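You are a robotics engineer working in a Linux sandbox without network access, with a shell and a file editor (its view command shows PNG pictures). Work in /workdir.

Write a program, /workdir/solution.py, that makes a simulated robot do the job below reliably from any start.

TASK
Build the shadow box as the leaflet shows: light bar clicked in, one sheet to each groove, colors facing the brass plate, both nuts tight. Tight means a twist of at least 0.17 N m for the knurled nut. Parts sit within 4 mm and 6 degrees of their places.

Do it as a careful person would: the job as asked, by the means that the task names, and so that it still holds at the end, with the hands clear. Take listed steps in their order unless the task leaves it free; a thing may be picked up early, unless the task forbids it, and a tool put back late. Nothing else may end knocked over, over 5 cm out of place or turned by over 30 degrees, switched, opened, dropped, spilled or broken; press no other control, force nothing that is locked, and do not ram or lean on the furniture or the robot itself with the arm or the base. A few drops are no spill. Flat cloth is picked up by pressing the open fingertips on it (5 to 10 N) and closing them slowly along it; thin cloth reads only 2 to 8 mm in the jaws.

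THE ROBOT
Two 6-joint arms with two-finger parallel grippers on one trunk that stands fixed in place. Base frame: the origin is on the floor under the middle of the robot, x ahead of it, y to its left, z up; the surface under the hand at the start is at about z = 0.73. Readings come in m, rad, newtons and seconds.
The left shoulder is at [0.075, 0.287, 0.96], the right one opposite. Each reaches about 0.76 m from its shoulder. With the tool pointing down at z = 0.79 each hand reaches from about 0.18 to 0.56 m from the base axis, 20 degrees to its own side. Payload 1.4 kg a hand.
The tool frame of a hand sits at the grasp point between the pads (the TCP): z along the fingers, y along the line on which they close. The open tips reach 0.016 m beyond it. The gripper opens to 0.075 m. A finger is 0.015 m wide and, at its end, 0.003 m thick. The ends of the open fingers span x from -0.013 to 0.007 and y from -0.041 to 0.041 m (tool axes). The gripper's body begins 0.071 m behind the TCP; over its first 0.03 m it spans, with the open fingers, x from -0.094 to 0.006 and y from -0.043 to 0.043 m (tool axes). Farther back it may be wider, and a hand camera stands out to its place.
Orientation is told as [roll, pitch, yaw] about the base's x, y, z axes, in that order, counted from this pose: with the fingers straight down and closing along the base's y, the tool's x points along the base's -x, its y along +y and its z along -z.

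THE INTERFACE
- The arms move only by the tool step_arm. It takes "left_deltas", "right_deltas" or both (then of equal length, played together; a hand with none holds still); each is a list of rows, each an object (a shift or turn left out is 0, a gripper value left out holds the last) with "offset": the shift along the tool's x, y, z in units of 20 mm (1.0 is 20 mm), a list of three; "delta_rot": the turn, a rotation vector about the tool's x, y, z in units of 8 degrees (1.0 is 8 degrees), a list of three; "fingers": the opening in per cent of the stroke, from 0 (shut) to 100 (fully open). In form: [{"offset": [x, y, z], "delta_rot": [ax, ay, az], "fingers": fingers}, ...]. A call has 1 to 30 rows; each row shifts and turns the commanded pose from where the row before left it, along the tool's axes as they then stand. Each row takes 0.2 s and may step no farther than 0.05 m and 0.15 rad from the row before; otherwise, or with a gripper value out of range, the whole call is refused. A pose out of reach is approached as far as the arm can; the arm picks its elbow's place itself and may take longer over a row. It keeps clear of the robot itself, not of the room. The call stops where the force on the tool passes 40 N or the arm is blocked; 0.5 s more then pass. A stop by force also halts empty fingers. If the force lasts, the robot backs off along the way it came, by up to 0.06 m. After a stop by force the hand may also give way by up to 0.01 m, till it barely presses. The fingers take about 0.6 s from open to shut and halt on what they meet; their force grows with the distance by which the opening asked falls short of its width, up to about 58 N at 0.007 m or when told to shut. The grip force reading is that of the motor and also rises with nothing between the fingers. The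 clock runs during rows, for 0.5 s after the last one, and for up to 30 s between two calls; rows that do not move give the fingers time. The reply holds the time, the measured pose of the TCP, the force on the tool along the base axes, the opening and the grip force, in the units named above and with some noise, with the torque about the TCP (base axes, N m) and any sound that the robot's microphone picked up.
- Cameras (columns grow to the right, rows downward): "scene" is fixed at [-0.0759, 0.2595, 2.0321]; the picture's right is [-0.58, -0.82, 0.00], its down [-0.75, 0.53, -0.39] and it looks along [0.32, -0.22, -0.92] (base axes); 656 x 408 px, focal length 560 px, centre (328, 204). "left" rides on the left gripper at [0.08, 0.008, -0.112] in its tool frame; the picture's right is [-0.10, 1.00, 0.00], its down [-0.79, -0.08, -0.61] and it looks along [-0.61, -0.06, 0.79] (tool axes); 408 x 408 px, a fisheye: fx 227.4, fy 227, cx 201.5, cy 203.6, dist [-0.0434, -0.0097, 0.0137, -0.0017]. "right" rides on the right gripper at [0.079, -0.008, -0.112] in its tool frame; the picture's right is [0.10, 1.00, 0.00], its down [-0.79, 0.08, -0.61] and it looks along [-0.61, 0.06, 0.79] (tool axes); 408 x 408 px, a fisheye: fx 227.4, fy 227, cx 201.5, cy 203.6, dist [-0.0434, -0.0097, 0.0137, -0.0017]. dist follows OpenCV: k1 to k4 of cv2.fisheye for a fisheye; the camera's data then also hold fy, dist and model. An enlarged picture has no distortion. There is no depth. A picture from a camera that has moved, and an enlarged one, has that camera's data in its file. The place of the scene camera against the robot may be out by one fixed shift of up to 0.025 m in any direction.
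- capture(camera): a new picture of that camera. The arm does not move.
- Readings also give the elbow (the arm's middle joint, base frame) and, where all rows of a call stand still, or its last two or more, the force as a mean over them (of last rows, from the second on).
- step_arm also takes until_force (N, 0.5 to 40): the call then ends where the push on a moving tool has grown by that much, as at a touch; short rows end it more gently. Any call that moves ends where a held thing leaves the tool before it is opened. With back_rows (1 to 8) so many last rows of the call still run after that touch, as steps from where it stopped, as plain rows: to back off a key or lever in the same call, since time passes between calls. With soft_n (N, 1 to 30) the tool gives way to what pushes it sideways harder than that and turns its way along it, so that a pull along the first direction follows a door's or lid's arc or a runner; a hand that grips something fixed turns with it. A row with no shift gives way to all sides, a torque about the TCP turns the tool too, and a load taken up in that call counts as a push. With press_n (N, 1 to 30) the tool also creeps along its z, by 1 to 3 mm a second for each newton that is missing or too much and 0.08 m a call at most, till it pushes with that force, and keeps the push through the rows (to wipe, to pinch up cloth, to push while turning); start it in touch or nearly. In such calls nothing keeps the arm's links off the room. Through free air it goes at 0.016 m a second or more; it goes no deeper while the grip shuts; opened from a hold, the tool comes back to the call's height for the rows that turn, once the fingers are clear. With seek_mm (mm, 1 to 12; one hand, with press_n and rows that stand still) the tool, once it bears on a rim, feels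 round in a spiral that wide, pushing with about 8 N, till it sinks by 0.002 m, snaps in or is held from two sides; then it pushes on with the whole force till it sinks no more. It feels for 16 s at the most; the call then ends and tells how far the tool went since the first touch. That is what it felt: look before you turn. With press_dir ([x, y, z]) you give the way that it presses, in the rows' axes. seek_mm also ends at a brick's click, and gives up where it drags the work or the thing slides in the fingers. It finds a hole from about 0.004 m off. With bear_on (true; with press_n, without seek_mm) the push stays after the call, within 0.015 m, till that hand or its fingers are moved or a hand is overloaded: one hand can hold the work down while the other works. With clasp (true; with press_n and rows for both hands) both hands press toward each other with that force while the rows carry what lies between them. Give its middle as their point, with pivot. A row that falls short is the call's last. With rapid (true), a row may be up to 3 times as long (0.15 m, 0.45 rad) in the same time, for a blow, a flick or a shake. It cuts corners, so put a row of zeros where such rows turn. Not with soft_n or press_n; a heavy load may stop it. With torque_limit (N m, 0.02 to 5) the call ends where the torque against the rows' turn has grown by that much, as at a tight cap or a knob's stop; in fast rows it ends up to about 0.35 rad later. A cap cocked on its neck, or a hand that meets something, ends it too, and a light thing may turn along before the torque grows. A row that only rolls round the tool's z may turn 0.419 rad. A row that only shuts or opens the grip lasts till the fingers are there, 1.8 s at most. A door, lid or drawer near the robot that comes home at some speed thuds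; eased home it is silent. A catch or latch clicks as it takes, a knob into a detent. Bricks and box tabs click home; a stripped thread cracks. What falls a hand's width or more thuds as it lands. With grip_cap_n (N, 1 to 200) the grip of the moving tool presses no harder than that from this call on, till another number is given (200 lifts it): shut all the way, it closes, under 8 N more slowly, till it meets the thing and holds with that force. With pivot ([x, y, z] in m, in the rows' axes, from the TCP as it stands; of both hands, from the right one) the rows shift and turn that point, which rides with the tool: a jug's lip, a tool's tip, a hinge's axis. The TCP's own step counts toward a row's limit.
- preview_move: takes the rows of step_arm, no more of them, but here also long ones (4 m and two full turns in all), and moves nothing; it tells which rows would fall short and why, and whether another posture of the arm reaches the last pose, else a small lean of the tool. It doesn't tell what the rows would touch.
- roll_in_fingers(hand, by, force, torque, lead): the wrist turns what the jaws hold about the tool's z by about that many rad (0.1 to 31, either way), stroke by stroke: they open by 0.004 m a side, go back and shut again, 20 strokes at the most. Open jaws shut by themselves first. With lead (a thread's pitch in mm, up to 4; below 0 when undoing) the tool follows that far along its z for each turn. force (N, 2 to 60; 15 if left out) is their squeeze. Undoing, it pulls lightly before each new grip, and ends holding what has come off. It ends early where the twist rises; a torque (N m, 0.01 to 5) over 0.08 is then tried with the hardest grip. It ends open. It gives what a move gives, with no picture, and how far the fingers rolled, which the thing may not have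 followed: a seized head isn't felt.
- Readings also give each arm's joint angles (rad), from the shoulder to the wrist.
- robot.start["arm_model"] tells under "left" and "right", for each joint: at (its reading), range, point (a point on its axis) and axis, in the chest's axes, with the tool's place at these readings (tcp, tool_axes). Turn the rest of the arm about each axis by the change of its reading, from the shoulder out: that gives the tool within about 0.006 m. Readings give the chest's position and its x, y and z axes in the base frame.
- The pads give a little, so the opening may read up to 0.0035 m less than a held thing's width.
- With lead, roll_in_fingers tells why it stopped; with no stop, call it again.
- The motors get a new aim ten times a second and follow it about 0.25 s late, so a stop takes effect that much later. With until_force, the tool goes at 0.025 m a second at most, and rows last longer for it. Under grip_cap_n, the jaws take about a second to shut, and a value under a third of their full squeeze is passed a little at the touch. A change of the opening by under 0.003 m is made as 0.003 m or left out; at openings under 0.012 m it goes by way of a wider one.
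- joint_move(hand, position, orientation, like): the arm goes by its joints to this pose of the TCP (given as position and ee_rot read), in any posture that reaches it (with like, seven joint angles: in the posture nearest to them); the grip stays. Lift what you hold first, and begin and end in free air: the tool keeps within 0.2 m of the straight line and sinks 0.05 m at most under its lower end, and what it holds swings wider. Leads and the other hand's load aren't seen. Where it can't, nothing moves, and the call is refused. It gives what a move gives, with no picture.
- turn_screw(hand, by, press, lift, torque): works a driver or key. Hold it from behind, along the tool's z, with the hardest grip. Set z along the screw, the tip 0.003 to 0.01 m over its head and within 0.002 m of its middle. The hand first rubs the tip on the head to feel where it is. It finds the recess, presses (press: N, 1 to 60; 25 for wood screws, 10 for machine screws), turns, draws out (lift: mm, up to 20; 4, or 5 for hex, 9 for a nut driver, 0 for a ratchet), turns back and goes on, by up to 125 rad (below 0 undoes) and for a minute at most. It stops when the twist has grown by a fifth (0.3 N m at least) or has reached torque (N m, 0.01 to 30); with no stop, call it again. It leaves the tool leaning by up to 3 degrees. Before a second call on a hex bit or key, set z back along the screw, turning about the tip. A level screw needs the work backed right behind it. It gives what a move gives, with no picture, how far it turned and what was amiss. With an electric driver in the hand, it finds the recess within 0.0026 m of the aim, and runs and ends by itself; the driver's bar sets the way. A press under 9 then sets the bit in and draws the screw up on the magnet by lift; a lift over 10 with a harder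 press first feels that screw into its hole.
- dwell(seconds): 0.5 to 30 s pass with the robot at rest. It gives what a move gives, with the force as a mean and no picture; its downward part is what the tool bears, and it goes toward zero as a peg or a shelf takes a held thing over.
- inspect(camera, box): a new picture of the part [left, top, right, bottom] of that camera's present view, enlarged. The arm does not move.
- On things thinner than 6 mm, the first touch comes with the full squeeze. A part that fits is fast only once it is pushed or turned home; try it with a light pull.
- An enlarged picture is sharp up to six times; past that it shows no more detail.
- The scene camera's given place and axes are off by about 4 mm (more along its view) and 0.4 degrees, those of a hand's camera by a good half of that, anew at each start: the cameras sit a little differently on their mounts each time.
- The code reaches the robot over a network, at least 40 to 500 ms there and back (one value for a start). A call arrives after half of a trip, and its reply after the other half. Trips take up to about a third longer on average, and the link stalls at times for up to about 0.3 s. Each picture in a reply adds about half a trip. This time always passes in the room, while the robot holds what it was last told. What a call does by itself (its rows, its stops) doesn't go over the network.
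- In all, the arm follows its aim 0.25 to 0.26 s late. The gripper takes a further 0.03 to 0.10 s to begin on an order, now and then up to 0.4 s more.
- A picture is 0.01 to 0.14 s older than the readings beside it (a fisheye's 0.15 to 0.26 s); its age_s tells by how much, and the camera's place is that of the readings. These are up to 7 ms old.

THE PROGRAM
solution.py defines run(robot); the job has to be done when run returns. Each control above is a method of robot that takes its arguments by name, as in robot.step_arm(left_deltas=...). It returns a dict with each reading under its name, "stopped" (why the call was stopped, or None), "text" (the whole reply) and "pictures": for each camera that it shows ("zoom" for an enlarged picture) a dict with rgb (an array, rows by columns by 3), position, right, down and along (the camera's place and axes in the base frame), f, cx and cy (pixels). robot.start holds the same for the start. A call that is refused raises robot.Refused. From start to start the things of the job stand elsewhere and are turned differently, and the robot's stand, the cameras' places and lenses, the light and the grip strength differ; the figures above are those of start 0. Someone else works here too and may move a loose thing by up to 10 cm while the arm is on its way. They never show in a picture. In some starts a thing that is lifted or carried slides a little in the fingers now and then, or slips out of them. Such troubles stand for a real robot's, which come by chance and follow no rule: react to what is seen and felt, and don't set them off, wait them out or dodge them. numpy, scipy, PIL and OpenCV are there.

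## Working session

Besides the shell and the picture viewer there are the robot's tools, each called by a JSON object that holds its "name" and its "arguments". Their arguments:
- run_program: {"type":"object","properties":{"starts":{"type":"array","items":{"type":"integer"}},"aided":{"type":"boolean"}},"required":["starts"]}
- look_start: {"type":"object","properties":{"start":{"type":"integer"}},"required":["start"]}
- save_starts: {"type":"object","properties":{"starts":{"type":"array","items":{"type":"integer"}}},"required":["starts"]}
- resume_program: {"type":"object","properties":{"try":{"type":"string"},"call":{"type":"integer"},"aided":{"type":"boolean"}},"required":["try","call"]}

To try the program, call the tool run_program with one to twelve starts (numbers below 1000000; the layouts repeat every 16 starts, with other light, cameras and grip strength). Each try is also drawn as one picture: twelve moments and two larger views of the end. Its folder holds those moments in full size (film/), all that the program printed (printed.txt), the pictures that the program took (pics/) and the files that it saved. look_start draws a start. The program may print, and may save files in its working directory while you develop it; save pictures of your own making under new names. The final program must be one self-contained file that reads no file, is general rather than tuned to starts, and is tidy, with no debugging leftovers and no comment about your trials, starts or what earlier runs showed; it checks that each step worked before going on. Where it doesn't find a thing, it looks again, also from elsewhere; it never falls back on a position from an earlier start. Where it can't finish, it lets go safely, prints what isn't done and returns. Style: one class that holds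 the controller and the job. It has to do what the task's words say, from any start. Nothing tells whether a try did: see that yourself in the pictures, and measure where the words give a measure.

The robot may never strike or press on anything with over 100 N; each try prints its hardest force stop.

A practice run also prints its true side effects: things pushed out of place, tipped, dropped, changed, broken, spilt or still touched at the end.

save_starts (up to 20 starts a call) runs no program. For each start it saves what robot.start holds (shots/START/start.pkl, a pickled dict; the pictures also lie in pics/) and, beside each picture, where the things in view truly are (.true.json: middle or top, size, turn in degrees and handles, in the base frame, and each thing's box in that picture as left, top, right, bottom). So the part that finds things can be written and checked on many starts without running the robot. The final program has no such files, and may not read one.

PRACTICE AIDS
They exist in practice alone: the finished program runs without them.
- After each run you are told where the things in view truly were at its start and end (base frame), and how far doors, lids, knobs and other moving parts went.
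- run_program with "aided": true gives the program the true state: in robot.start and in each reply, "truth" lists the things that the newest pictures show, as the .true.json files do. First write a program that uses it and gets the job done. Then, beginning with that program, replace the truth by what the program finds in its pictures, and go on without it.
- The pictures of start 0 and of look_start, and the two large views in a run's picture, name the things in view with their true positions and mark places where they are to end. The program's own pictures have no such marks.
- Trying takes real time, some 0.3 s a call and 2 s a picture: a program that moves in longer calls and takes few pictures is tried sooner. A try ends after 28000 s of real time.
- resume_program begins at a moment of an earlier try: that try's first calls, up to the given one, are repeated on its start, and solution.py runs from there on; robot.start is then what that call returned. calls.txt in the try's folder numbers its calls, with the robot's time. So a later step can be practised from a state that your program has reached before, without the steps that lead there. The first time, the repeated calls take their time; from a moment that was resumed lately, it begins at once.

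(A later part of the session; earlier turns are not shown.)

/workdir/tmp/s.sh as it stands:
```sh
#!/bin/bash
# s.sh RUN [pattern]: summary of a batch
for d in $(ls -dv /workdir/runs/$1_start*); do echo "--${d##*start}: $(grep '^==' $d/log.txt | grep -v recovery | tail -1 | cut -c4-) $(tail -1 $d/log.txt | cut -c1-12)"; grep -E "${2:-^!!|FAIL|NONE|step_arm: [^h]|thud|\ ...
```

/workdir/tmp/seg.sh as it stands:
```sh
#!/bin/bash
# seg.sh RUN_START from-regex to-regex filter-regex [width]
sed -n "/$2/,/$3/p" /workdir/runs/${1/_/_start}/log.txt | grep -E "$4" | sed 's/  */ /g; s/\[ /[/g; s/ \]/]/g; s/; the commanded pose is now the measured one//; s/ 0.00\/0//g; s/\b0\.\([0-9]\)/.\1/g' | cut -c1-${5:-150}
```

{"name": "run_program", "arguments": {"starts": [84,89,69,79,78,80,94,95,96,97,98,99], "aided": true}}

```text
start 84: the program ran to its end; ended at 1620 s after 861 calls; force stops 0; side effects: none; picture: runs/067_start84/film.png
truly, at the start (base frame, m): shadow box plinth middle [0.405, 0.001, 0.813], turned 42.0 degrees; grooved side middle [0.385, 0.195, 0.801], turned -90.0 degrees; grooved side middle [0.535, 0.195, 0.801], turned -90.0 degrees; rabbit paper-cut middle [0.462, 0.328, 0.791], turned -90.0 degrees; cat paper-cut middle [0.586, 0.328, 0.791], turned -90.0 degrees; squirrel paper-cut middle [0.338, 0.328, 0.791], turned -90.0 degrees; fir paper-cut middle [0.524, 0.328, 0.791], turned -90.0 degrees; moon paper-cut middle [0.399, 0.328, 0.791], turned -90.0 degrees; front pane middle [0.536, -0.3, 0.791], turned -90.0 degrees; back board middle [0.586, -0.3, 0.791], turned -90.0 degrees; shadow box lid middle [0.377, -0.3, 0.753], turned -90.0 degrees; light bar middle [0.484, -0.3, 0.744], turned -90.0 degrees; knurled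 nut middle [0.499, -0.186, 0.742], turned -105.0 degrees; knurled nut middle [0.484, -0.401, 0.742], turned 90.0 degrees; woodwork tray middle [0.46, -0.3, 0.742], turned -90.0 degrees; paper-cut tray middle [0.46, 0.29, 0.742], turned -90.0 degrees
truly, at the end (base frame, m): shadow box plinth middle [0.329, -0.002, 0.813], turned -89.0 degrees; grooved side middle [0.328, 0.076, 0.805], turned -89.0 degrees; grooved side middle [0.33, -0.08, 0.805], turned 91.0 degrees; rabbit paper-cut middle [0.301, -0.002, 0.813], turned -89.0 degrees; cat paper-cut middle [0.316, -0.004, 0.813], turned -89.0 degrees; squirrel paper-cut middle [0.33, -0.003, 0.813], turned -89.0 degrees; fir paper-cut middle [0.343, 0.0, 0.813], turned -89.0 degrees; moon paper-cut middle [0.357, -0.002, 0.813], turned -89.0 degrees; front pane middle [0.287, -0.001, 0.813], turned -89.0 degrees; back board middle [0.372, -0.002, 0.813], turned -89.0 degrees; shadow box lid middle [0.329, -0.002, 0.889], turned -89.0 degrees; knurled nut middle [0.328, 0.097, 0.89], turned -56.0 degrees; knurled nut middle [0.33, -0.101, 0.89], turned 33.0 degrees; paper-cut tray middle [0.456, 0.289, 0.742], turned -90.0 degrees; woodwork tray middle [0.458, -0.298, 0.742], turned -90.0 degrees
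The shadow box is built.

start 89: the program ran to its end; ended at 1631 s after 828 calls; force stops 0; side effects: none; picture: runs/067_start89/film.png
truly, at the start (base frame, m): shadow box plinth middle [0.303, 0.01, 0.813], turned -6.0 degrees; grooved side middle [0.235, 0.195, 0.801], turned -90.0 degrees; grooved side middle [0.385, 0.195, 0.801], turned -90.0 degrees; rabbit paper-cut middle [0.312, 0.328, 0.791], turned -90.0 degrees; cat paper-cut middle [0.436, 0.328, 0.791], turned -90.0 degrees; squirrel paper-cut middle [0.188, 0.328, 0.791], turned -90.0 degrees; fir paper-cut middle [0.374, 0.328, 0.791], turned -90.0 degrees; moon paper-cut middle [0.249, 0.328, 0.791], turned -90.0 degrees; front pane middle [0.385, -0.288, 0.791], turned -90.0 degrees; back board middle [0.435, -0.289, 0.791], turned -90.0 degrees; shadow box lid middle [0.222, -0.287, 0.753], turned -90.0 degrees; light bar middle [0.315, -0.265, 0.739], turned 87.0 degrees; knurled nut middle [0.431, -0.402, 0.742], turned -17.0 degrees; knurled nut middle [0.328, -0.389, 0.742], turned 90.0 degrees; woodwork tray middle [0.305, -0.288, 0.742], turned -90.0 degrees; paper-cut tray middle [0.31, 0.29, 0.742], turned -90.0 degrees
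truly, at the end (base frame, m): shadow box plinth middle [0.279, 0.004, 0.813], turned -88.0 degrees; grooved side middle [0.277, 0.082, 0.805], turned -88.0 degrees; grooved side middle [0.281, -0.074, 0.805], turned 92.0 degrees; rabbit paper-cut middle [0.251, 0.001, 0.813], turned -89.0 degrees; cat paper-cut middle [0.265, 0.004, 0.813], turned -89.0 degrees; squirrel paper-cut middle [0.28, 0.003, 0.813], turned -89.0 degrees; fir paper-cut middle [0.293, 0.004, 0.813], turned -89.0 degrees; moon paper-cut middle [0.307, 0.005, 0.813], turned -89.0 degrees; front pane middle [0.237, 0.001, 0.813], turned -89.0 degrees; shadow box lid middle [0.28, 0.004, 0.889], turned -88.0 degrees; knurled nut middle [0.277, 0.103, 0.89], turned -112.0 degrees; woodwork tray middle [0.305, -0.288, 0.742], turned -90.0 degrees; paper-cut tray middle [0.33, 0.288, 0.742], turned -89.0 degrees
The shadow box is built.

start 69: the program ran to its end; ended at 1660 s after 771 calls; force stops 0; side effects: none; picture: runs/067_start69/film.png
truly, at the start (base frame, m): shadow box plinth middle [0.32, -0.131, 0.813], turned -32.0 degrees; grooved side middle [0.285, 0.095, 0.801], turned -90.0 degrees; grooved side middle [0.435, 0.095, 0.801], turned -90.0 degrees; rabbit paper-cut middle [0.362, 0.228, 0.791], turned -90.0 degrees; cat paper-cut middle [0.486, 0.228, 0.791], turned -90.0 degrees; squirrel paper-cut middle [0.238, 0.228, 0.791], turned -90.0 degrees; fir paper-cut middle [0.424, 0.228, 0.791], turned -90.0 degrees; moon paper-cut middle [0.299, 0.228, 0.791], turned -90.0 degrees; front pane middle [0.436, -0.4, 0.791], turned -90.0 degrees; back board middle [0.486, -0.4, 0.791], turned -90.0 degrees; shadow box lid middle [0.277, -0.4,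 0.753], turned -90.0 degrees; light bar middle [0.384, -0.4, 0.744], turned -90.0 degrees; knurled nut middle [0.384, -0.299, 0.742], turned 90.0 degrees; knurled nut middle [0.375, -0.514, 0.742], turned 14.0 degrees; woodwork tray middle [0.36, -0.4, 0.742], turned -90.0 degrees; paper-cut tray middle [0.36, 0.19, 0.742], turned -90.0 degrees
truly, at the end (base frame, m): shadow box plinth middle [0.28, -0.083, 0.813], turned -89.0 degrees; grooved side middle [0.279, -0.005, 0.805], turned -89.0 degrees; grooved side middle [0.281, -0.161, 0.805], turned 91.0 degrees; rabbit paper-cut middle [0.252, -0.083, 0.813], turned -89.0 degrees; cat paper-cut middle [0.266, -0.082, 0.813], turned -89.0 degrees; squirrel paper-cut middle [0.28, -0.083, 0.813], turned -89.0 degrees; fir paper-cut middle [0.294, -0.084, 0.813], turned -89.0 degrees; moon paper-cut middle [0.307, -0.084, 0.813], turned -89.0 degrees; front pane middle [0.237, -0.083, 0.813], turned -89.0 degrees; shadow box lid middle [0.28, -0.082, 0.889], turned -90.0 degrees; knurled nut middle [0.279, 0.016, 0.89], turned -6.0 degrees; knurled nut middle [0.281, -0.182, 0.89], turned 99.0 degrees; woodwork tray middle [0.36, -0.4, 0.742], turned -90.0 degrees; paper-cut tray middle [0.36, 0.19, 0.742], turned -90.0 degrees
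The shadow box is built.

start 79: the program ran to its end; ended at 1558 s after 838 calls; force stops 0; side effects: none; picture: runs/067_start79/film.png
truly, at the start (base frame, m): shadow box plinth middle [0.366, -0.026, 0.813], turned -83.0 degrees; grooved side middle [0.285, 0.195, 0.801], turned -90.0 degrees; grooved side middle [0.435, 0.195, 0.801], turned -90.0 degrees; rabbit paper-cut middle [0.362, 0.328, 0.791], turned -90.0 degrees; cat paper-cut middle [0.486, 0.328, 0.791], turned -90.0 degrees; squirrel paper-cut middle [0.238, 0.328, 0.791], turned -90.0 degrees; fir paper-cut middle [0.424, 0.328, 0.791], turned -90.0 degrees; moon paper-cut middle [0.299, 0.328, 0.791], turned -90.0 degrees; front pane middle [0.434, -0.296, 0.791], turned -89.0 degrees; back board middle [0.484, -0.295, 0.791], turned -89.0 degrees; shadow box lid middle [0.271, -0.298, 0.753], turned -89.0 degrees; light bar middle [0.378, -0.297, 0.744], turned -89.0 degrees; knurled nut middle [0.395, -0.194, 0.742], turned 5.0 degrees; knurled nut middle [0.38, -0.398, 0.742], turned 91.0 degrees; woodwork tray middle [0.354, -0.297, 0.742], turned -89.0 degrees; paper-cut tray middle [0.36, 0.29, 0.742], turned -90.0 degrees
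truly, at the end (base frame, m): shadow box plinth middle [0.271, -0.005, 0.813], turned -92.0 degrees; grooved side middle [0.274, 0.073, 0.805], turned -92.0 degrees; grooved side middle [0.268, -0.083, 0.805], turned 88.0 degrees; rabbit paper-cut middle [0.243, -0.004, 0.813], turned -92.0 degrees; cat paper-cut middle [0.258, -0.005, 0.813], turned -92.0 degrees; squirrel paper-cut middle [0.272, -0.006, 0.813], turned -92.0 degrees; front pane middle [0.229, -0.003, 0.813], turned -92.0 degrees; shadow box lid middle [0.271, -0.005, 0.889], turned -92.0 degrees; knurled nut middle [0.275, 0.094, 0.89], turned -37.0 degrees; knurled nut middle [0.267, -0.104, 0.89], turned 56.0 degrees; paper-cut tray middle [0.36, 0.29, 0.742], turned -90.0 degrees; woodwork tray middle [0.354, -0.297, 0.742], turned -89.0 degrees
Setback: the fir is not in its place.
The shadow box is built.

start 78: the program ran to its end; ended at 1664 s after 774 calls; force stops 0; side effects: none; picture: runs/067_start78/film.png
truly, at the start (base frame, m): shadow box plinth middle [0.379, -0.006, 0.813], turned 175.0 degrees; grooved side middle [0.284, 0.189, 0.801], turned -89.0 degrees; grooved side middle [0.434, 0.192, 0.801], turned -89.0 degrees; rabbit paper-cut middle [0.359, 0.323, 0.791], turned -89.0 degrees; cat paper-cut middle [0.483, 0.326, 0.791], turned -89.0 degrees; squirrel paper-cut middle [0.235, 0.32, 0.791], turned -89.0 degrees; fir paper-cut middle [0.421, 0.324, 0.791], turned -89.0 degrees; moon paper-cut middle [0.296, 0.322, 0.791], turned -89.0 degrees; front pane middle [0.433, -0.289, 0.791], turned -90.0 degrees; back board middle [0.483, -0.289, 0.791], turned -90.0 degrees; shadow box lid middle [0.271, -0.289, 0.753], turned -90.0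 degrees; light bar middle [0.378, -0.289, 0.744], turned -90.0 degrees; knurled nut middle [0.43, -0.178, 0.742], turned 145.0 degrees; knurled nut middle [0.378, -0.39, 0.742], turned 90.0 degrees; woodwork tray middle [0.354, -0.289, 0.742], turned -90.0 degrees; paper-cut tray middle [0.357, 0.285, 0.742], turned -89.0 degrees
truly, at the end (base frame, m): shadow box plinth middle [0.292, 0.001, 0.813], turned -90.0 degrees; grooved side middle [0.293, 0.079, 0.805], turned -90.0 degrees; grooved side middle [0.291, -0.078, 0.805], turned 89.0 degrees; rabbit paper-cut middle [0.264, 0.001, 0.813], turned -90.0 degrees; cat paper-cut middle [0.278, 0.0, 0.813], turned -91.0 degrees; squirrel paper-cut middle [0.291, 0.002, 0.813], turned -90.0 degrees; fir paper-cut middle [0.306, 0.0, 0.813], turned -91.0 degrees; moon paper-cut middle [0.32, 0.001, 0.813], turned -90.0 degrees; front pane middle [0.251, 0.003, 0.813], turned -90.0 degrees; shadow box lid middle [0.292, 0.0, 0.889], turned -91.0 degrees; knurled nut middle [0.293, 0.1, 0.89], turned 74.0 degrees; knurled nut middle [0.291, -0.098, 0.89], turned 37.0 degrees; paper-cut tray middle [0.357, 0.285, 0.742], turned -89.0 degrees; woodwork tray middle [0.354, -0.289, 0.742], turned -90.0 degrees
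The shadow box is built.

start 80: the program ran to its end; ended at 1510 s after 815 calls; force stops 0; side effects: none; picture: runs/067_start80/film.png
truly, at the start (base frame, m): shadow box plinth middle [0.324, -0.066, 0.813], turned -170.0 degrees; grooved side middle [0.235, 0.145, 0.801], turned -90.0 degrees; grooved side middle [0.385, 0.145, 0.801], turned -90.0 degrees; rabbit paper-cut middle [0.312, 0.278, 0.791], turned -90.0 degrees; cat paper-cut middle [0.436, 0.278, 0.791], turned -90.0 degrees; squirrel paper-cut middle [0.188, 0.278, 0.791], turned -90.0 degrees; fir paper-cut middle [0.374, 0.278, 0.791], turned -90.0 degrees; moon paper-cut middle [0.249, 0.278, 0.791], turned -90.0 degrees; front pane middle [0.385, -0.33, 0.791], turned -92.0 degrees; back board middle [0.433, -0.332, 0.791], turned -92.0 degrees; shadow box lid middle [0.222, -0.324, 0.753], turned -92.0 degrees; light bar middle [0.329, -0.328, 0.744], turned -92.0 degrees; knurled nut middle [0.333, -0.227, 0.742], turned 88.0 degrees; knurled nut middle [0.326, -0.429, 0.742], turned 88.0 degrees; woodwork tray middle [0.305, -0.327, 0.742], turned -92.0 degrees; paper-cut tray middle [0.31, 0.24, 0.742], turned -90.0 degrees
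truly, at the end (base frame, m): shadow box plinth middle [0.295, -0.027, 0.813], turned -88.0 degrees; grooved side middle [0.292, 0.051, 0.805], turned -88.0 degrees; grooved side middle [0.297, -0.105, 0.805], turned 92.0 degrees; rabbit paper-cut middle [0.267, -0.028, 0.813], turned -88.0 degrees; cat paper-cut middle [0.28, -0.026, 0.813], turned -88.0 degrees; squirrel paper-cut middle [0.295, -0.026, 0.813], turned -88.0 degrees; fir paper-cut middle [0.309, -0.026, 0.813], turned -88.0 degrees; moon paper-cut middle [0.323, -0.025, 0.813], turned -88.0 degrees; front pane middle [0.253, -0.027, 0.813], turned -88.0 degrees; back board middle [0.337, -0.023, 0.813], turned -88.0 degrees; shadow box lid middle [0.295, -0.027, 0.889], turned -88.0 degrees; light bar middle [0.33, -0.026, 0.762], turned -88.0 degrees; knurled nut middle [0.298, -0.125, 0.89], turned 104.0 degrees; knurled nut middle [0.292, 0.072, 0.89], turned -25.0 degrees; woodwork tray middle [0.305, -0.327, 0.742], turned -92.0 degrees; paper-cut tray middle [0.336, 0.235, 0.742], turned -89.0 degrees
The shadow box is built.

start 94: the program ran to its end; ended at 1556 s after 786 calls; force stops 0; side effects: none; picture: runs/067_start94/film.png
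truly, at the start (base frame, m): shadow box plinth middle [0.379, -0.006, 0.813], turned 175.0 degrees; grooved side middle [0.284, 0.189, 0.801], turned -89.0 degrees; grooved side middle [0.434, 0.192, 0.801], turned -89.0 degrees; rabbit paper-cut middle [0.359, 0.323, 0.791], turned -89.0 degrees; cat paper-cut middle [0.483, 0.326, 0.791], turned -89.0 degrees; squirrel paper-cut middle [0.235, 0.32, 0.791], turned -89.0 degrees; fir paper-cut middle [0.421, 0.324, 0.791], turned -89.0 degrees; moon paper-cut middle [0.296, 0.322, 0.791], turned -89.0 degrees; front pane middle [0.433, -0.289, 0.791], turned -90.0 degrees; back board middle [0.483, -0.289, 0.791], turned -90.0 degrees; shadow box lid middle [0.271, -0.289, 0.753], turned -90.0 degrees; light bar middle [0.378, -0.289, 0.744], turned -90.0 degrees; knurled nut middle [0.43, -0.178, 0.742], turned 145.0 degrees; knurled nut middle [0.378, -0.39, 0.742], turned 90.0 degrees; woodwork tray middle [0.354, -0.289, 0.742], turned -90.0 degrees; paper-cut tray middle [0.357, 0.285, 0.742], turned -89.0 degrees
truly, at the end (base frame, m): shadow box plinth middle [0.29, 0.004, 0.813], turned -90.0 degrees; grooved side middle [0.29, 0.082, 0.805], turned -90.0 degrees; grooved side middle [0.29, -0.074, 0.805], turned 90.0 degrees; rabbit paper-cut middle [0.262, 0.006, 0.813], turned -90.0 degrees; cat paper-cut middle [0.277, 0.003, 0.813], turned -90.0 degrees; squirrel paper-cut middle [0.29, 0.004, 0.813], turned -90.0 degrees; fir paper-cut middle [0.304, 0.005, 0.813], turned -90.0 degrees; moon paper-cut middle [0.318, 0.005, 0.813], turned -90.0 degrees; front pane middle [0.249, 0.005, 0.813], turned -90.0 degrees; shadow box lid middle [0.29, 0.004, 0.889], turned -90.0 degrees; knurled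 nut middle [0.29, 0.103, 0.89], turned 73.0 degrees; knurled nut middle [0.29, -0.095, 0.89], turned 42.0 degrees; paper-cut tray middle [0.357, 0.285, 0.742], turned -89.0 degrees; woodwork tray middle [0.354, -0.289, 0.742], turned -90.0 degrees
The shadow box is built.

start 95: the program ran to its end; ended at 1643 s after 826 calls; force stops 0; side effects: none; picture: runs/067_start95/film.png
truly, at the start (base frame, m): shadow box plinth middle [0.366, -0.026, 0.813], turned -83.0 degrees; grooved side middle [0.285, 0.195, 0.801], turned -90.0 degrees; grooved side middle [0.435, 0.195, 0.801], turned -90.0 degrees; rabbit paper-cut middle [0.362, 0.328, 0.791], turned -90.0 degrees; cat paper-cut middle [0.486, 0.328, 0.791], turned -90.0 degrees; squirrel paper-cut middle [0.238, 0.328, 0.791], turned -90.0 degrees; fir paper-cut middle [0.424, 0.328, 0.791], turned -90.0 degrees; moon paper-cut middle [0.299, 0.328, 0.791], turned -90.0 degrees; front pane middle [0.434, -0.296, 0.791], turned -89.0 degrees; back board middle [0.484, -0.295, 0.791], turned -89.0 degrees; shadow box lid middle [0.271, -0.298, 0.753], turned -89.0 degrees; light bar middle [0.378, -0.297, 0.744], turned -89.0 degrees; knurled nut middle [0.395, -0.194, 0.742], turned 5.0 degrees; knurled nut middle [0.38, -0.398, 0.742], turned 91.0 degrees; woodwork tray middle [0.354, -0.297, 0.742], turned -89.0 degrees; paper-cut tray middle [0.36, 0.29, 0.742], turned -90.0 degrees
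truly, at the end (base frame, m): shadow box plinth middle [0.273, -0.003, 0.813], turned -92.0 degrees; grooved side middle [0.275, 0.075, 0.805], turned -92.0 degrees; grooved side middle [0.271, -0.081, 0.805], turned 88.0 degrees; rabbit paper-cut middle [0.245, -0.002, 0.813], turned -91.0 degrees; cat paper-cut middle [0.259, -0.002, 0.813], turned -91.0 degrees; squirrel paper-cut middle [0.273, -0.001, 0.813], turned -91.0 degrees; front pane middle [0.23, -0.003, 0.813], turned -91.0 degrees; shadow box lid middle [0.273, -0.003, 0.889], turned -92.0 degrees; knurled nut middle [0.276, 0.096, 0.89], turned -61.0 degrees; knurled nut middle [0.27, -0.102, 0.89], turned 33.0 degrees; paper-cut tray middle [0.36, 0.29, 0.742], turned -90.0 degrees; woodwork tray middle [0.354, -0.297, 0.742], turned -89.0 degrees
Setback: the left arm has stopped: stopped in row 9 (left hand): the held thing left the tool; the commanded pose is now the measured one.
The shadow box is built.

start 96: the program ran to its end; ended at 1586 s after 795 calls; force stops 0; side effects: none; picture: runs/067_start96/film.png
truly, at the start (base frame, m): shadow box plinth middle [0.324, -0.066, 0.813], turned -170.0 degrees; grooved side middle [0.235, 0.145, 0.801], turned -90.0 degrees; grooved side middle [0.385, 0.145, 0.801], turned -90.0 degrees; rabbit paper-cut middle [0.312, 0.278, 0.791], turned -90.0 degrees; cat paper-cut middle [0.436, 0.278, 0.791], turned -90.0 degrees; squirrel paper-cut middle [0.188, 0.278, 0.791], turned -90.0 degrees; fir paper-cut middle [0.374, 0.278, 0.791], turned -90.0 degrees; moon paper-cut middle [0.249, 0.278, 0.791], turned -90.0 degrees; front pane middle [0.385, -0.33, 0.791], turned -92.0 degrees; back board middle [0.433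, -0.332, 0.791], turned -92.0 degrees; shadow box lid middle [0.222, -0.324, 0.753], turned -92.0 degrees; light bar middle [0.329, -0.328, 0.744], turned -92.0 degrees; knurled nut middle [0.333, -0.227, 0.742], turned 88.0 degrees; knurled nut middle [0.326, -0.429, 0.742], turned 88.0 degrees; woodwork tray middle [0.305, -0.327, 0.742], turned -92.0 degrees; paper-cut tray middle [0.31, 0.24, 0.742], turned -90.0 degrees
truly, at the end (base frame, m): shadow box plinth middle [0.294, -0.023, 0.813], turned -87.0 degrees; grooved side middle [0.29, 0.055, 0.805], turned -87.0 degrees; grooved side middle [0.298, -0.101, 0.805], turned 93.0 degrees; rabbit paper-cut middle [0.266, -0.024, 0.813], turned -87.0 degrees; cat paper-cut middle [0.28, -0.024, 0.813], turned -87.0 degrees; squirrel paper-cut middle [0.294, -0.024, 0.813], turned -87.0 degrees; fir paper-cut middle [0.308, -0.023, 0.813], turned -87.0 degrees; moon paper-cut middle [0.322, -0.021, 0.813], turned -87.0 degrees; front pane middle [0.252, -0.024, 0.813], turned -87.0 degrees; shadow box lid middle [0.294, -0.023, 0.889], turned -87.0 degrees; knurled nut middle [0.299, -0.122, 0.89], turned 105.0 degrees; knurled nut middle [0.289, 0.076, 0.89], turned 5.0 degrees; woodwork tray middle [0.305, -0.327, 0.742], turned -92.0 degrees; paper-cut tray middle [0.334, 0.237, 0.742], turned -89.0 degrees
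The shadow box is built.

start 97: the program ran to its end; ended at 1606 s after 811 calls; force stops 0; side effects: none; picture: runs/067_start97/film.png
truly, at the start (base frame, m): shadow box plinth middle [0.403, -0.03, 0.813], turned 25.0 degrees; grooved side middle [0.332, 0.209, 0.801], turned -87.0 degrees; grooved side middle [0.482, 0.217, 0.801], turned -87.0 degrees; rabbit paper-cut middle [0.402, 0.346, 0.791], turned -87.0 degrees; cat paper-cut middle [0.526, 0.353, 0.791], turned -87.0 degrees; squirrel paper-cut middle [0.278, 0.339, 0.791], turned -87.0 degrees; fir paper-cut middle [0.464, 0.349, 0.791], turned -87.0 degrees; moon paper-cut middle [0.339, 0.343, 0.791], turned -87.0 degrees; front pane middle [0.487, -0.3, 0.791], turned -90.0 degrees; back board middle [0.537, -0.3, 0.791], turned -90.0 degrees; shadow box lid middle [0.327, -0.3, 0.753], turned -90.0 degrees; light bar middle [0.434, -0.3, 0.744], turned -90.0 degrees; knurled nut middle [0.473, -0.186, 0.742], turned -141.0 degrees; knurled nut middle [0.434, -0.401, 0.742], turned 90.0 degrees; woodwork tray middle [0.41, -0.3, 0.742], turned -90.0 degrees; paper-cut tray middle [0.402, 0.308, 0.742], turned -87.0 degrees
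truly, at the end (base frame, m): shadow box plinth middle [0.287, 0.007, 0.813], turned -88.0 degrees; grooved side middle [0.284, 0.085, 0.805], turned -88.0 degrees; grooved side middle [0.29, -0.071, 0.805], turned 92.0 degrees; rabbit paper-cut middle [0.259, 0.007, 0.813], turned -88.0 degrees; cat paper-cut middle [0.273, 0.004, 0.813], turned -88.0 degrees; squirrel paper-cut middle [0.287, 0.006, 0.813], turned -88.0 degrees; fir paper-cut middle [0.301, 0.007, 0.813], turned -88.0 degrees; moon paper-cut middle [0.315, 0.008, 0.813], turned -88.0 degrees; front pane middle [0.246, 0.006, 0.813], turned -88.0 degrees; shadow box lid middle [0.288, 0.006, 0.889], turned -88.0 degrees; knurled nut middle [0.283, 0.106, 0.89], turned 173.0 degrees; knurled nut middle [0.291, -0.092, 0.89], turned 18.0 degrees; woodwork tray middle [0.41, -0.3, 0.742], turned -90.0 degrees; paper-cut tray middle [0.402, 0.308, 0.742], turned -87.0 degrees
The shadow box is built.

start 98: the program ran to its end; ended at 1468 s after 1084 calls; force stops 0; side effects: none; picture: runs/067_start98/film.png
truly, at the start (base frame, m): shadow box plinth middle [0.332, -0.071, 0.813], turned -37.0 degrees; grooved side middle [0.285, 0.145, 0.801], turned -90.0 degrees; grooved side middle [0.435, 0.145, 0.801], turned -90.0 degrees; rabbit paper-cut middle [0.362, 0.278, 0.791], turned -90.0 degrees; cat paper-cut middle [0.486, 0.278, 0.791], turned -90.0 degrees; squirrel paper-cut middle [0.238, 0.278, 0.791], turned -90.0 degrees; fir paper-cut middle [0.424, 0.278, 0.791], turned -90.0 degrees; moon paper-cut middle [0.299, 0.278, 0.791], turned -90.0 degrees; front pane middle [0.431, -0.354, 0.791], turned -89.0 degrees; back board middle [0.481, -0.353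, 0.791], turned -89.0 degrees; shadow box lid middle [0.272, -0.356, 0.753], turned -89.0 degrees; light bar middle [0.379, -0.355, 0.744], turned -89.0 degrees; knurled nut middle [0.44, -0.239, 0.742], turned 106.0 degrees; knurled nut middle [0.373, -0.256, 0.742], turned -40.0 degrees; woodwork tray middle [0.355, -0.355, 0.742], turned -89.0 degrees; paper-cut tray middle [0.36, 0.24, 0.742], turned -90.0 degrees
truly, at the end (base frame, m): shadow box plinth middle [0.286, -0.034, 0.813], turned -92.0 degrees; grooved side middle [0.289, 0.044, 0.805], turned -92.0 degrees; grooved side middle [0.283, -0.112, 0.805], turned 88.0 degrees; rabbit paper-cut middle [0.258, -0.033, 0.813], turned -92.0 degrees; cat paper-cut middle [0.272, -0.033, 0.813], turned -92.0 degrees; squirrel paper-cut middle [0.286, -0.034, 0.813], turned -92.0 degrees; fir paper-cut middle [0.3, -0.034, 0.813], turned -92.0 degrees; moon paper-cut middle [0.313, -0.033, 0.813], turned -92.0 degrees; front pane middle [0.393, 0.0, 0.747], turned -97.0 degrees; back board middle [0.327, -0.035, 0.813], turned -92.0 degrees; shadow box lid middle [0.272, -0.356, 0.753], turned -89.0 degrees; knurled nut middle [0.44, -0.239, 0.742], turned 106.0 degrees; knurled nut middle [0.373, -0.256, 0.742], turned -40.0 degrees; woodwork tray middle [0.355, -0.355, 0.742], turned -89.0 degrees; paper-cut tray middle [0.36, 0.24, 0.742], turned -90.0 degrees
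Setback: the right arm has stopped: stopped in row 14 (right hand): the held thing left the tool; the commanded pose is now the measured one.
Setback: the front pane is not to be found.
Setback: the front pane is not to be found.
Setback: the front pane is not to be found.
Setback: the front pane is not to be found.
Not done: slide in the front pane, put on the lid, start the right nut, run down the right nut, start the left nut, tighten the nuts, put the trays back.

start 99: the program ran to its end; ended at 1861 s after 839 calls; force stops 0; side effects: none; picture: runs/067_start99/film.png
truly, at the start (base frame, m): shadow box plinth middle [0.367, -0.042, 0.813], turned 25.0 degrees; grooved side middle [0.335, 0.145, 0.801], turned -90.0 degrees; grooved side middle [0.485, 0.145, 0.801], turned -90.0 degrees; rabbit paper-cut middle [0.412, 0.278, 0.791], turned -90.0 degrees; cat paper-cut middle [0.536, 0.278, 0.791], turned -90.0 degrees; squirrel paper-cut middle [0.288, 0.278, 0.791], turned -90.0 degrees; fir paper-cut middle [0.474, 0.278, 0.791], turned -90.0 degrees; moon paper-cut middle [0.349, 0.278, 0.791], turned -90.0 degrees; front pane middle [0.489, -0.35, 0.791], turned -90.0 degrees; back board middle [0.539, -0.35, 0.791], turned -90.0 degrees; shadow box lid middle [0.327, -0.35, 0.753], turned -90.0 degrees; light bar middle [0.434, -0.35, 0.744], turned -90.0 degrees; knurled nut middle [0.503, -0.236, 0.742], turned -97.0 degrees; knurled nut middle [0.434, -0.451, 0.742], turned 90.0 degrees; paper-cut tray middle [0.41, 0.24, 0.742], turned -90.0 degrees; woodwork tray middle [0.41, -0.35, 0.742], turned -90.0 degrees
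truly, at the end (base frame, m): shadow box plinth middle [0.286, -0.029, 0.813], turned -90.0 degrees; grooved side middle [0.286, 0.049, 0.805], turned -90.0 degrees; grooved side middle [0.285, -0.107, 0.805], turned 90.0 degrees; rabbit paper-cut middle [0.258, -0.03, 0.813], turned -90.0 degrees; cat paper-cut middle [0.272, -0.029, 0.813], turned -90.0 degrees; squirrel paper-cut middle [0.286, -0.029, 0.813], turned -90.0 degrees; fir paper-cut middle [0.299, -0.028, 0.813], turned -90.0 degrees; moon paper-cut middle [0.313, -0.029, 0.813], turned -90.0 degrees; front pane middle [0.243, -0.029, 0.813], turned -90.0 degrees; shadow box lid middle [0.285, -0.029, 0.889], turned -90.0 degrees; knurled nut middle [0.286, 0.07, 0.89], turned 117.0 degrees; knurled nut middle [0.285, -0.128, 0.89], turned 76.0 degrees; woodwork tray middle [0.41, -0.35, 0.742], turned -90.0 degrees; paper-cut tray middle [0.41, 0.24, 0.742], turned -90.0 degrees
The shadow box is built.
```

```bash
cd /workdir; ls -d runs/067* | wc -l; N=8 W=150 tmp/s.sh 067 '^!!|FAIL|NONE|thud'; tmp/seg.sh 067_98 'slide in the rabbit' xxx 'truth|!!|move|pick|see|thud' 170 | head -50
```

```text
12
--69: put the trays back: checkpoint 771 t=1659 cpu=128 end t=1659
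--78: put the trays back: checkpoint 774 t=1663 cpu=131 end t=1663
--79: put the trays back: checkpoint 838 t=1558 cpu=147 end t=1558
 pick[36] right lid NONE 0.25 0.38 0.38 0.38 0.10 0.09 0.10 0.45 0.49 0.25 0.25 ev 21
!! fir: the fir is not in its place @fit_sheet>confirm
--80: put the trays back: checkpoint 815 t=1510 cpu=138 end t=1510
 pick[23] left paper tray NONE 0.12 0.49 0.41 0.47 0.28 0.20 0.16 0.37 0.29 0.16 0.21 ev 207
 pick[41] right lid NONE 0.21 0.55 0.37 0.41 0.52 0.08 0.08 0.50 0.05 0.05 0.44 ev 29
--84: put the trays back: checkpoint 861 t=1620 cpu=123 end t=1620
--89: put the trays back: checkpoint 828 t=1631 cpu=165 end t=1631
--94: put the trays back: checkpoint 786 t=1556 cpu=126 end t=1556
--95: put the trays back: checkpoint 826 t=1642 cpu=125 end t=1642
!! fir: the left arm has stopped: stopped in row 9 (left hand): the held thing left the tool @fit_sheet>take>draw_out>glide>play>play
--96: put the trays back: checkpoint 795 t=1586 cpu=131 end t=1586
--97: put the trays back: checkpoint 811 t=1605 cpu=135 end t=1605
--98: slide in the rabbit: checkpoint 422 t=814 cpu=89 end t=1468
 #434 step_arm: heard: thud | stopped in row 14 (right hand): the held thing left the tool
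!! front pane: the right arm has stopped: stopped in row 14 (right hand): the held thing left the tool @fit_sheet>bring>bring>travel>swing>play>play
 pick[166] right front pane NONE 0.35 0.23 0.21 0.07 0.28 -0.16 0.27 -0.05 0.10 0.32 0.07 0.05 0.12 0.30 0.03 0.01 0.38 0.07 -0.07 0.11 -0.03 0.16 0.1
 pick[207] right front pane NONE 0.22 0.01 0.32 0.26 0.11 0.20 0.26 0.19 0.01 0.17 0.15 -0.00 0.02 -0.20 0.18 0.04 -0.02 -0.14 -0.20 0.29 0.08 0.08 -0
 pick[217] right front pane NONE 0.32 0.24 0.44 0.31 0.46 0.21 0.15 0.28 0.07 -0.02 0.06 0.05 0.37 0.11 0.08 -0.05 0.13 0.08 0.03 0.12 -0.02 0.11 0.29
 pick[273] right front pane NONE 0.00 0.01 0.00 0.26 0.00 -0.01 0.26 -0.06 0.27 0.07 -0.15 0.02 0.04 -0.07 0.14 0.01 -0.19 0.06 -0.04 0.13 -0.06 0.11 
!! front pane: the front pane is not to be found @fit_sheet>take>begin>find
 pick[315] right front pane NONE 0.35 0.23 0.35 0.03 0.12 -0.12 0.25 0.01 -0.02 -0.04 0.14 0.05 0.14 0.39 -0.03 0.10 0.11 0.29 0.10 0.08 0.07 0.21 -0.
--99: put the trays back: checkpoint 839 t=1860 cpu=136 end t=1860
 pick[39] right left nut NONE 0.08 0.23 0.47 0.00 0.00 0.00 0.00 ev 18
 pick[48] right left nut NONE 0.07 0.10 0.00 0.12 0.00 0.00 0.00 0.00 ev -15
 pick[54] right left nut NONE 0.13 0.00 0.00 0.00 0.00 0.00 0.00 0.00 0.00 0.00 ev -17
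 move#423 left rows 22 at [209 441 1020] lag [-1. .8 .4 -.1 .2 -0.] F [.8 .4 .5] Tz .00 gap 6.7
 move#425 right rows 22 at [432 -355 884] lag [1.3 -1.1 -1.4 -.1 -.1 0.] F [-2.5 0. -.4] Tz -.03 gap 20.0
 see[146] right q0.76 n162 s0.9 front pane [1.8 3.3 1.] [.26 -.03 .02] 
 move#427 right rows 7 at [432 -357 873] lag [-1.4 -1. .1 0. .3 0.] F [.5 .6 1.] Tz .02 gap 20.0
 see[147] right q0.74/.76 n163 s1.0 front pane [.7 -.6 .4] [-0. -.02 -.4] 
 move#429 right rows 8 at [433 -355 850] lag [-.6 1.1 -.9 -.1 .2 -0.] F [0. -.6 .9] Tz .01 gap 20.0
 move#431 right rows 1 at [433 -356 850] lag [.1 -.4 .1 0. -.1 -0.] F [.6 -.4 0.] Tz .00 gap 1.4
 truth#432 front pane [431 -354 822 -89 1]
 move#432 right rows 8 at [435 -356 882] lag [-2.1 -.2 -3.2 .1 .5 .1] F [.6 -1. -1.5] Tz -.01 gap 1.4
 truth#433 front pane [430 -354 905 -89 1]
 move#433 right rows 12 at [434 -357 965] lag [-.8 -.7 -4. .1 .3 -.1] F [-1.3 .7 -1.1] Tz -.04 gap 1.4
 #434 step_arm: heard: thud | stopped in row 14 (right hand): the held thing left the tool
 truth#434 front pane [393 0 747 -97 76]
 move#434 right rows 23 at [335 -74 1107] lag [0. 0. 0. 0. 0. 0.] F [-.6 -1.1 -2.6] Tz .05 gap .0
!! front pane: the right arm has stopped: stopped in row 14 (right hand): the held thing left the tool @fit_sheet>bring>bring>travel>swing>play>play
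 move#436 left rows 1 at [209 440 1020] lag [.9 -.3 -.3 -.2 -.2 -.3] F [.1 -1.2 .1] Tz .01 gap 6.7
 move#437 right rows 1 at [336 -74 1107] lag [.1 0. .1 -0. -0. -0.] F [-.6 -.4 -2.] Tz .01 gap .0
 move#438 right rows 6 at [336 -75 1126] lag [1.3 .3 -.7 .1 -.1 -.1] F [.6 1.1 .4] Tz .02 gap .0
 move#439 right rows 9 at [326 -149 998] lag [-.5 -.5 -.3 -.1 .1 .1] F [.8 .8 .3] Tz .01 gap .0
 pick rack[148] front pane False q0.36 first .36
 pick[166] right front pane NONE .35 .23 .21 .07 .28 -.16 .27 -.05 .10 .32 .07 .05 .12 .30 .03 .01 .38 .07 -.07 .11 -.03 .16 .10 -.09 -.04 .27 -.03 -.04 ev 27
 move#471 right rows 9 at [306 -108 995] lag [1.2 -.8 -.8 -.1 .1 0.] F [-2. -1.7 -.2] Tz .02 gap .0
 pick rack[178] front pane False q0.53 first .53
 pick[207] right front pane NONE .22 .01 .32 .26 .11 .20 .26 .19 .01 .17 .15 -.00 .02 -.20 .18 .04 -.02 -.14 -.20 .29 .08 .08 -.18 -.08 -.20 .13 -.13 .33 -.18 -.20 .12 ev
 move#506 right rows 16 at [357 -163 992] lag [-2.6 -.4 -1.3 -.5 .7 -.1] F [-.8 .8 .4] Tz -.02 gap .0
 pick rack[211] front pane False q0.17 first .17
 pick[217] right front pane NONE .32 .24 .44 .31 .46 .21 .15 .28 .07 -.02 .06 .05 .37 .11 .08 -.05 .13 .08 .03 .12 -.02 .11 .29 .05 -.02 .05 -.00 .22 .02 .12 .36 .13 -.03
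 move#560 right rows 19 at [304 -91 997] lag [1.8 1.2 1.7 .4 -.5 .1] F [1.1 .6 .2] Tz .03 gap .0
 pick rack[263] front pane False q0.33 first .33
 pick[273] right front pane NONE .00 .01 .00 .26 .00 -.01 .26 -.06 .27 .07 -.15 .02 .04 -.07 .14 .01 -.19 .06 -.04 .13 -.06 .11 -.17 .10 -.03 .04 -.20 -.02 .04 .14 -.15 .
!! front pane: the front pane is not to be found @fit_sheet>take>begin>find
 move#600 left rows 1 at [211 442 1020] lag [1. .5 -0. -0. -.2 -.1] F [0. .4 .8] Tz .03 gap 6.7
 move#601 right rows 1 at [303 -91 998] lag [-.1 -.1 -0. 0. .1 0.] F [1.5 .5 -.5] Tz .01 gap .0
 move#602 right rows 12 at [326 -150 998] lag [-.9 -1. -.4 .1 .4 -.3] F [.7 1.3 .5] Tz -.03 gap .0
 pick rack[300] front pane False q0.36 first .36
 pick[315] right front pane NONE .35 .23 .35 .03 .12 -.12 .25 .01 -.02 -.04 .14 .05 .14 .39 -.03 .10 .11 .29 .10 .08 .07 .21 -.10 -.00 -.15 .00 -.20 .29 -.03 .05 ev 28
 move#636 right rows 9 at [305 -107 995] lag [.8 0. -.5 -.3 0. .4] F [-2. -1.5 -1.7] Tz .00 gap .0
 pick rack[332] front pane False q0.51 first .51
 pick[357] right front pane NONE .21 .02 .14 .26 .27 .32 .03 .02 .26 .18 .13 -.01 .06 -.20 -.08 -.20 .01 .19 -.17 .15 -.05 -.18 .08 .33 .16 -.20 -.20 .00 .16 -.18 ev 30
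 move#670 right rows 16 at [359 -162 993] lag [-.6 .8 -.7 -.2 .1 -.2] F [.7 1.2 .9] Tz .00 gap .0
 pick rack[364] front pane False q0.15 first .15
 pick[394] right front pane NONE .34 .25 .44 .21 .27 .15 .36 -.01 -.01 .21 .27 .10 .14 .07 .17 .10 .34 .12 .21 .11 .05 -.02 .07 -.02 .02 .15 .05 -.06 .54 .13 .23 .08 .05 
 move#720 right rows 19 at [302 -93 996] lag [.2 -.2 .9 .2 -.2 0.] F [.2 .1 -1.6] Tz -.01 gap .0
 pick rack[412] front pane False q0.32 first .32
 pick[420] right front pane NONE .14 .04 .00 .25 .08 .15 .31 -.06 .27 .07 -.08 -.04 .19 .17 -.11 .14 -.20 .06 -.18 .03 .12 -.04 .05 -.15 .04 -.17 -.20 -.03 -.15 -.14 -.04
!! front pane: the front pane is not to be found @fit_sheet>take>begin>find
 move#759 left rows 1 at [212 442 1021] lag [.4 -.2 .1 0. -0. -.1] F [-.6 -1.5 -1.2] Tz .02 gap 6.7
 move#760 right rows 1 at [302 -92 998] lag [-.3 -.4 -0. 0. .2 .1] F [.3 0. .2] Tz .01 gap .0
 move#761 right rows 12 at [327 -149 998] lag [.1 .2 -.5 0. -.1 -.2] F [1.2 .9 1.1] Tz .01 gap .0
 pick rack[448] front pane False q0.32 first .32
```

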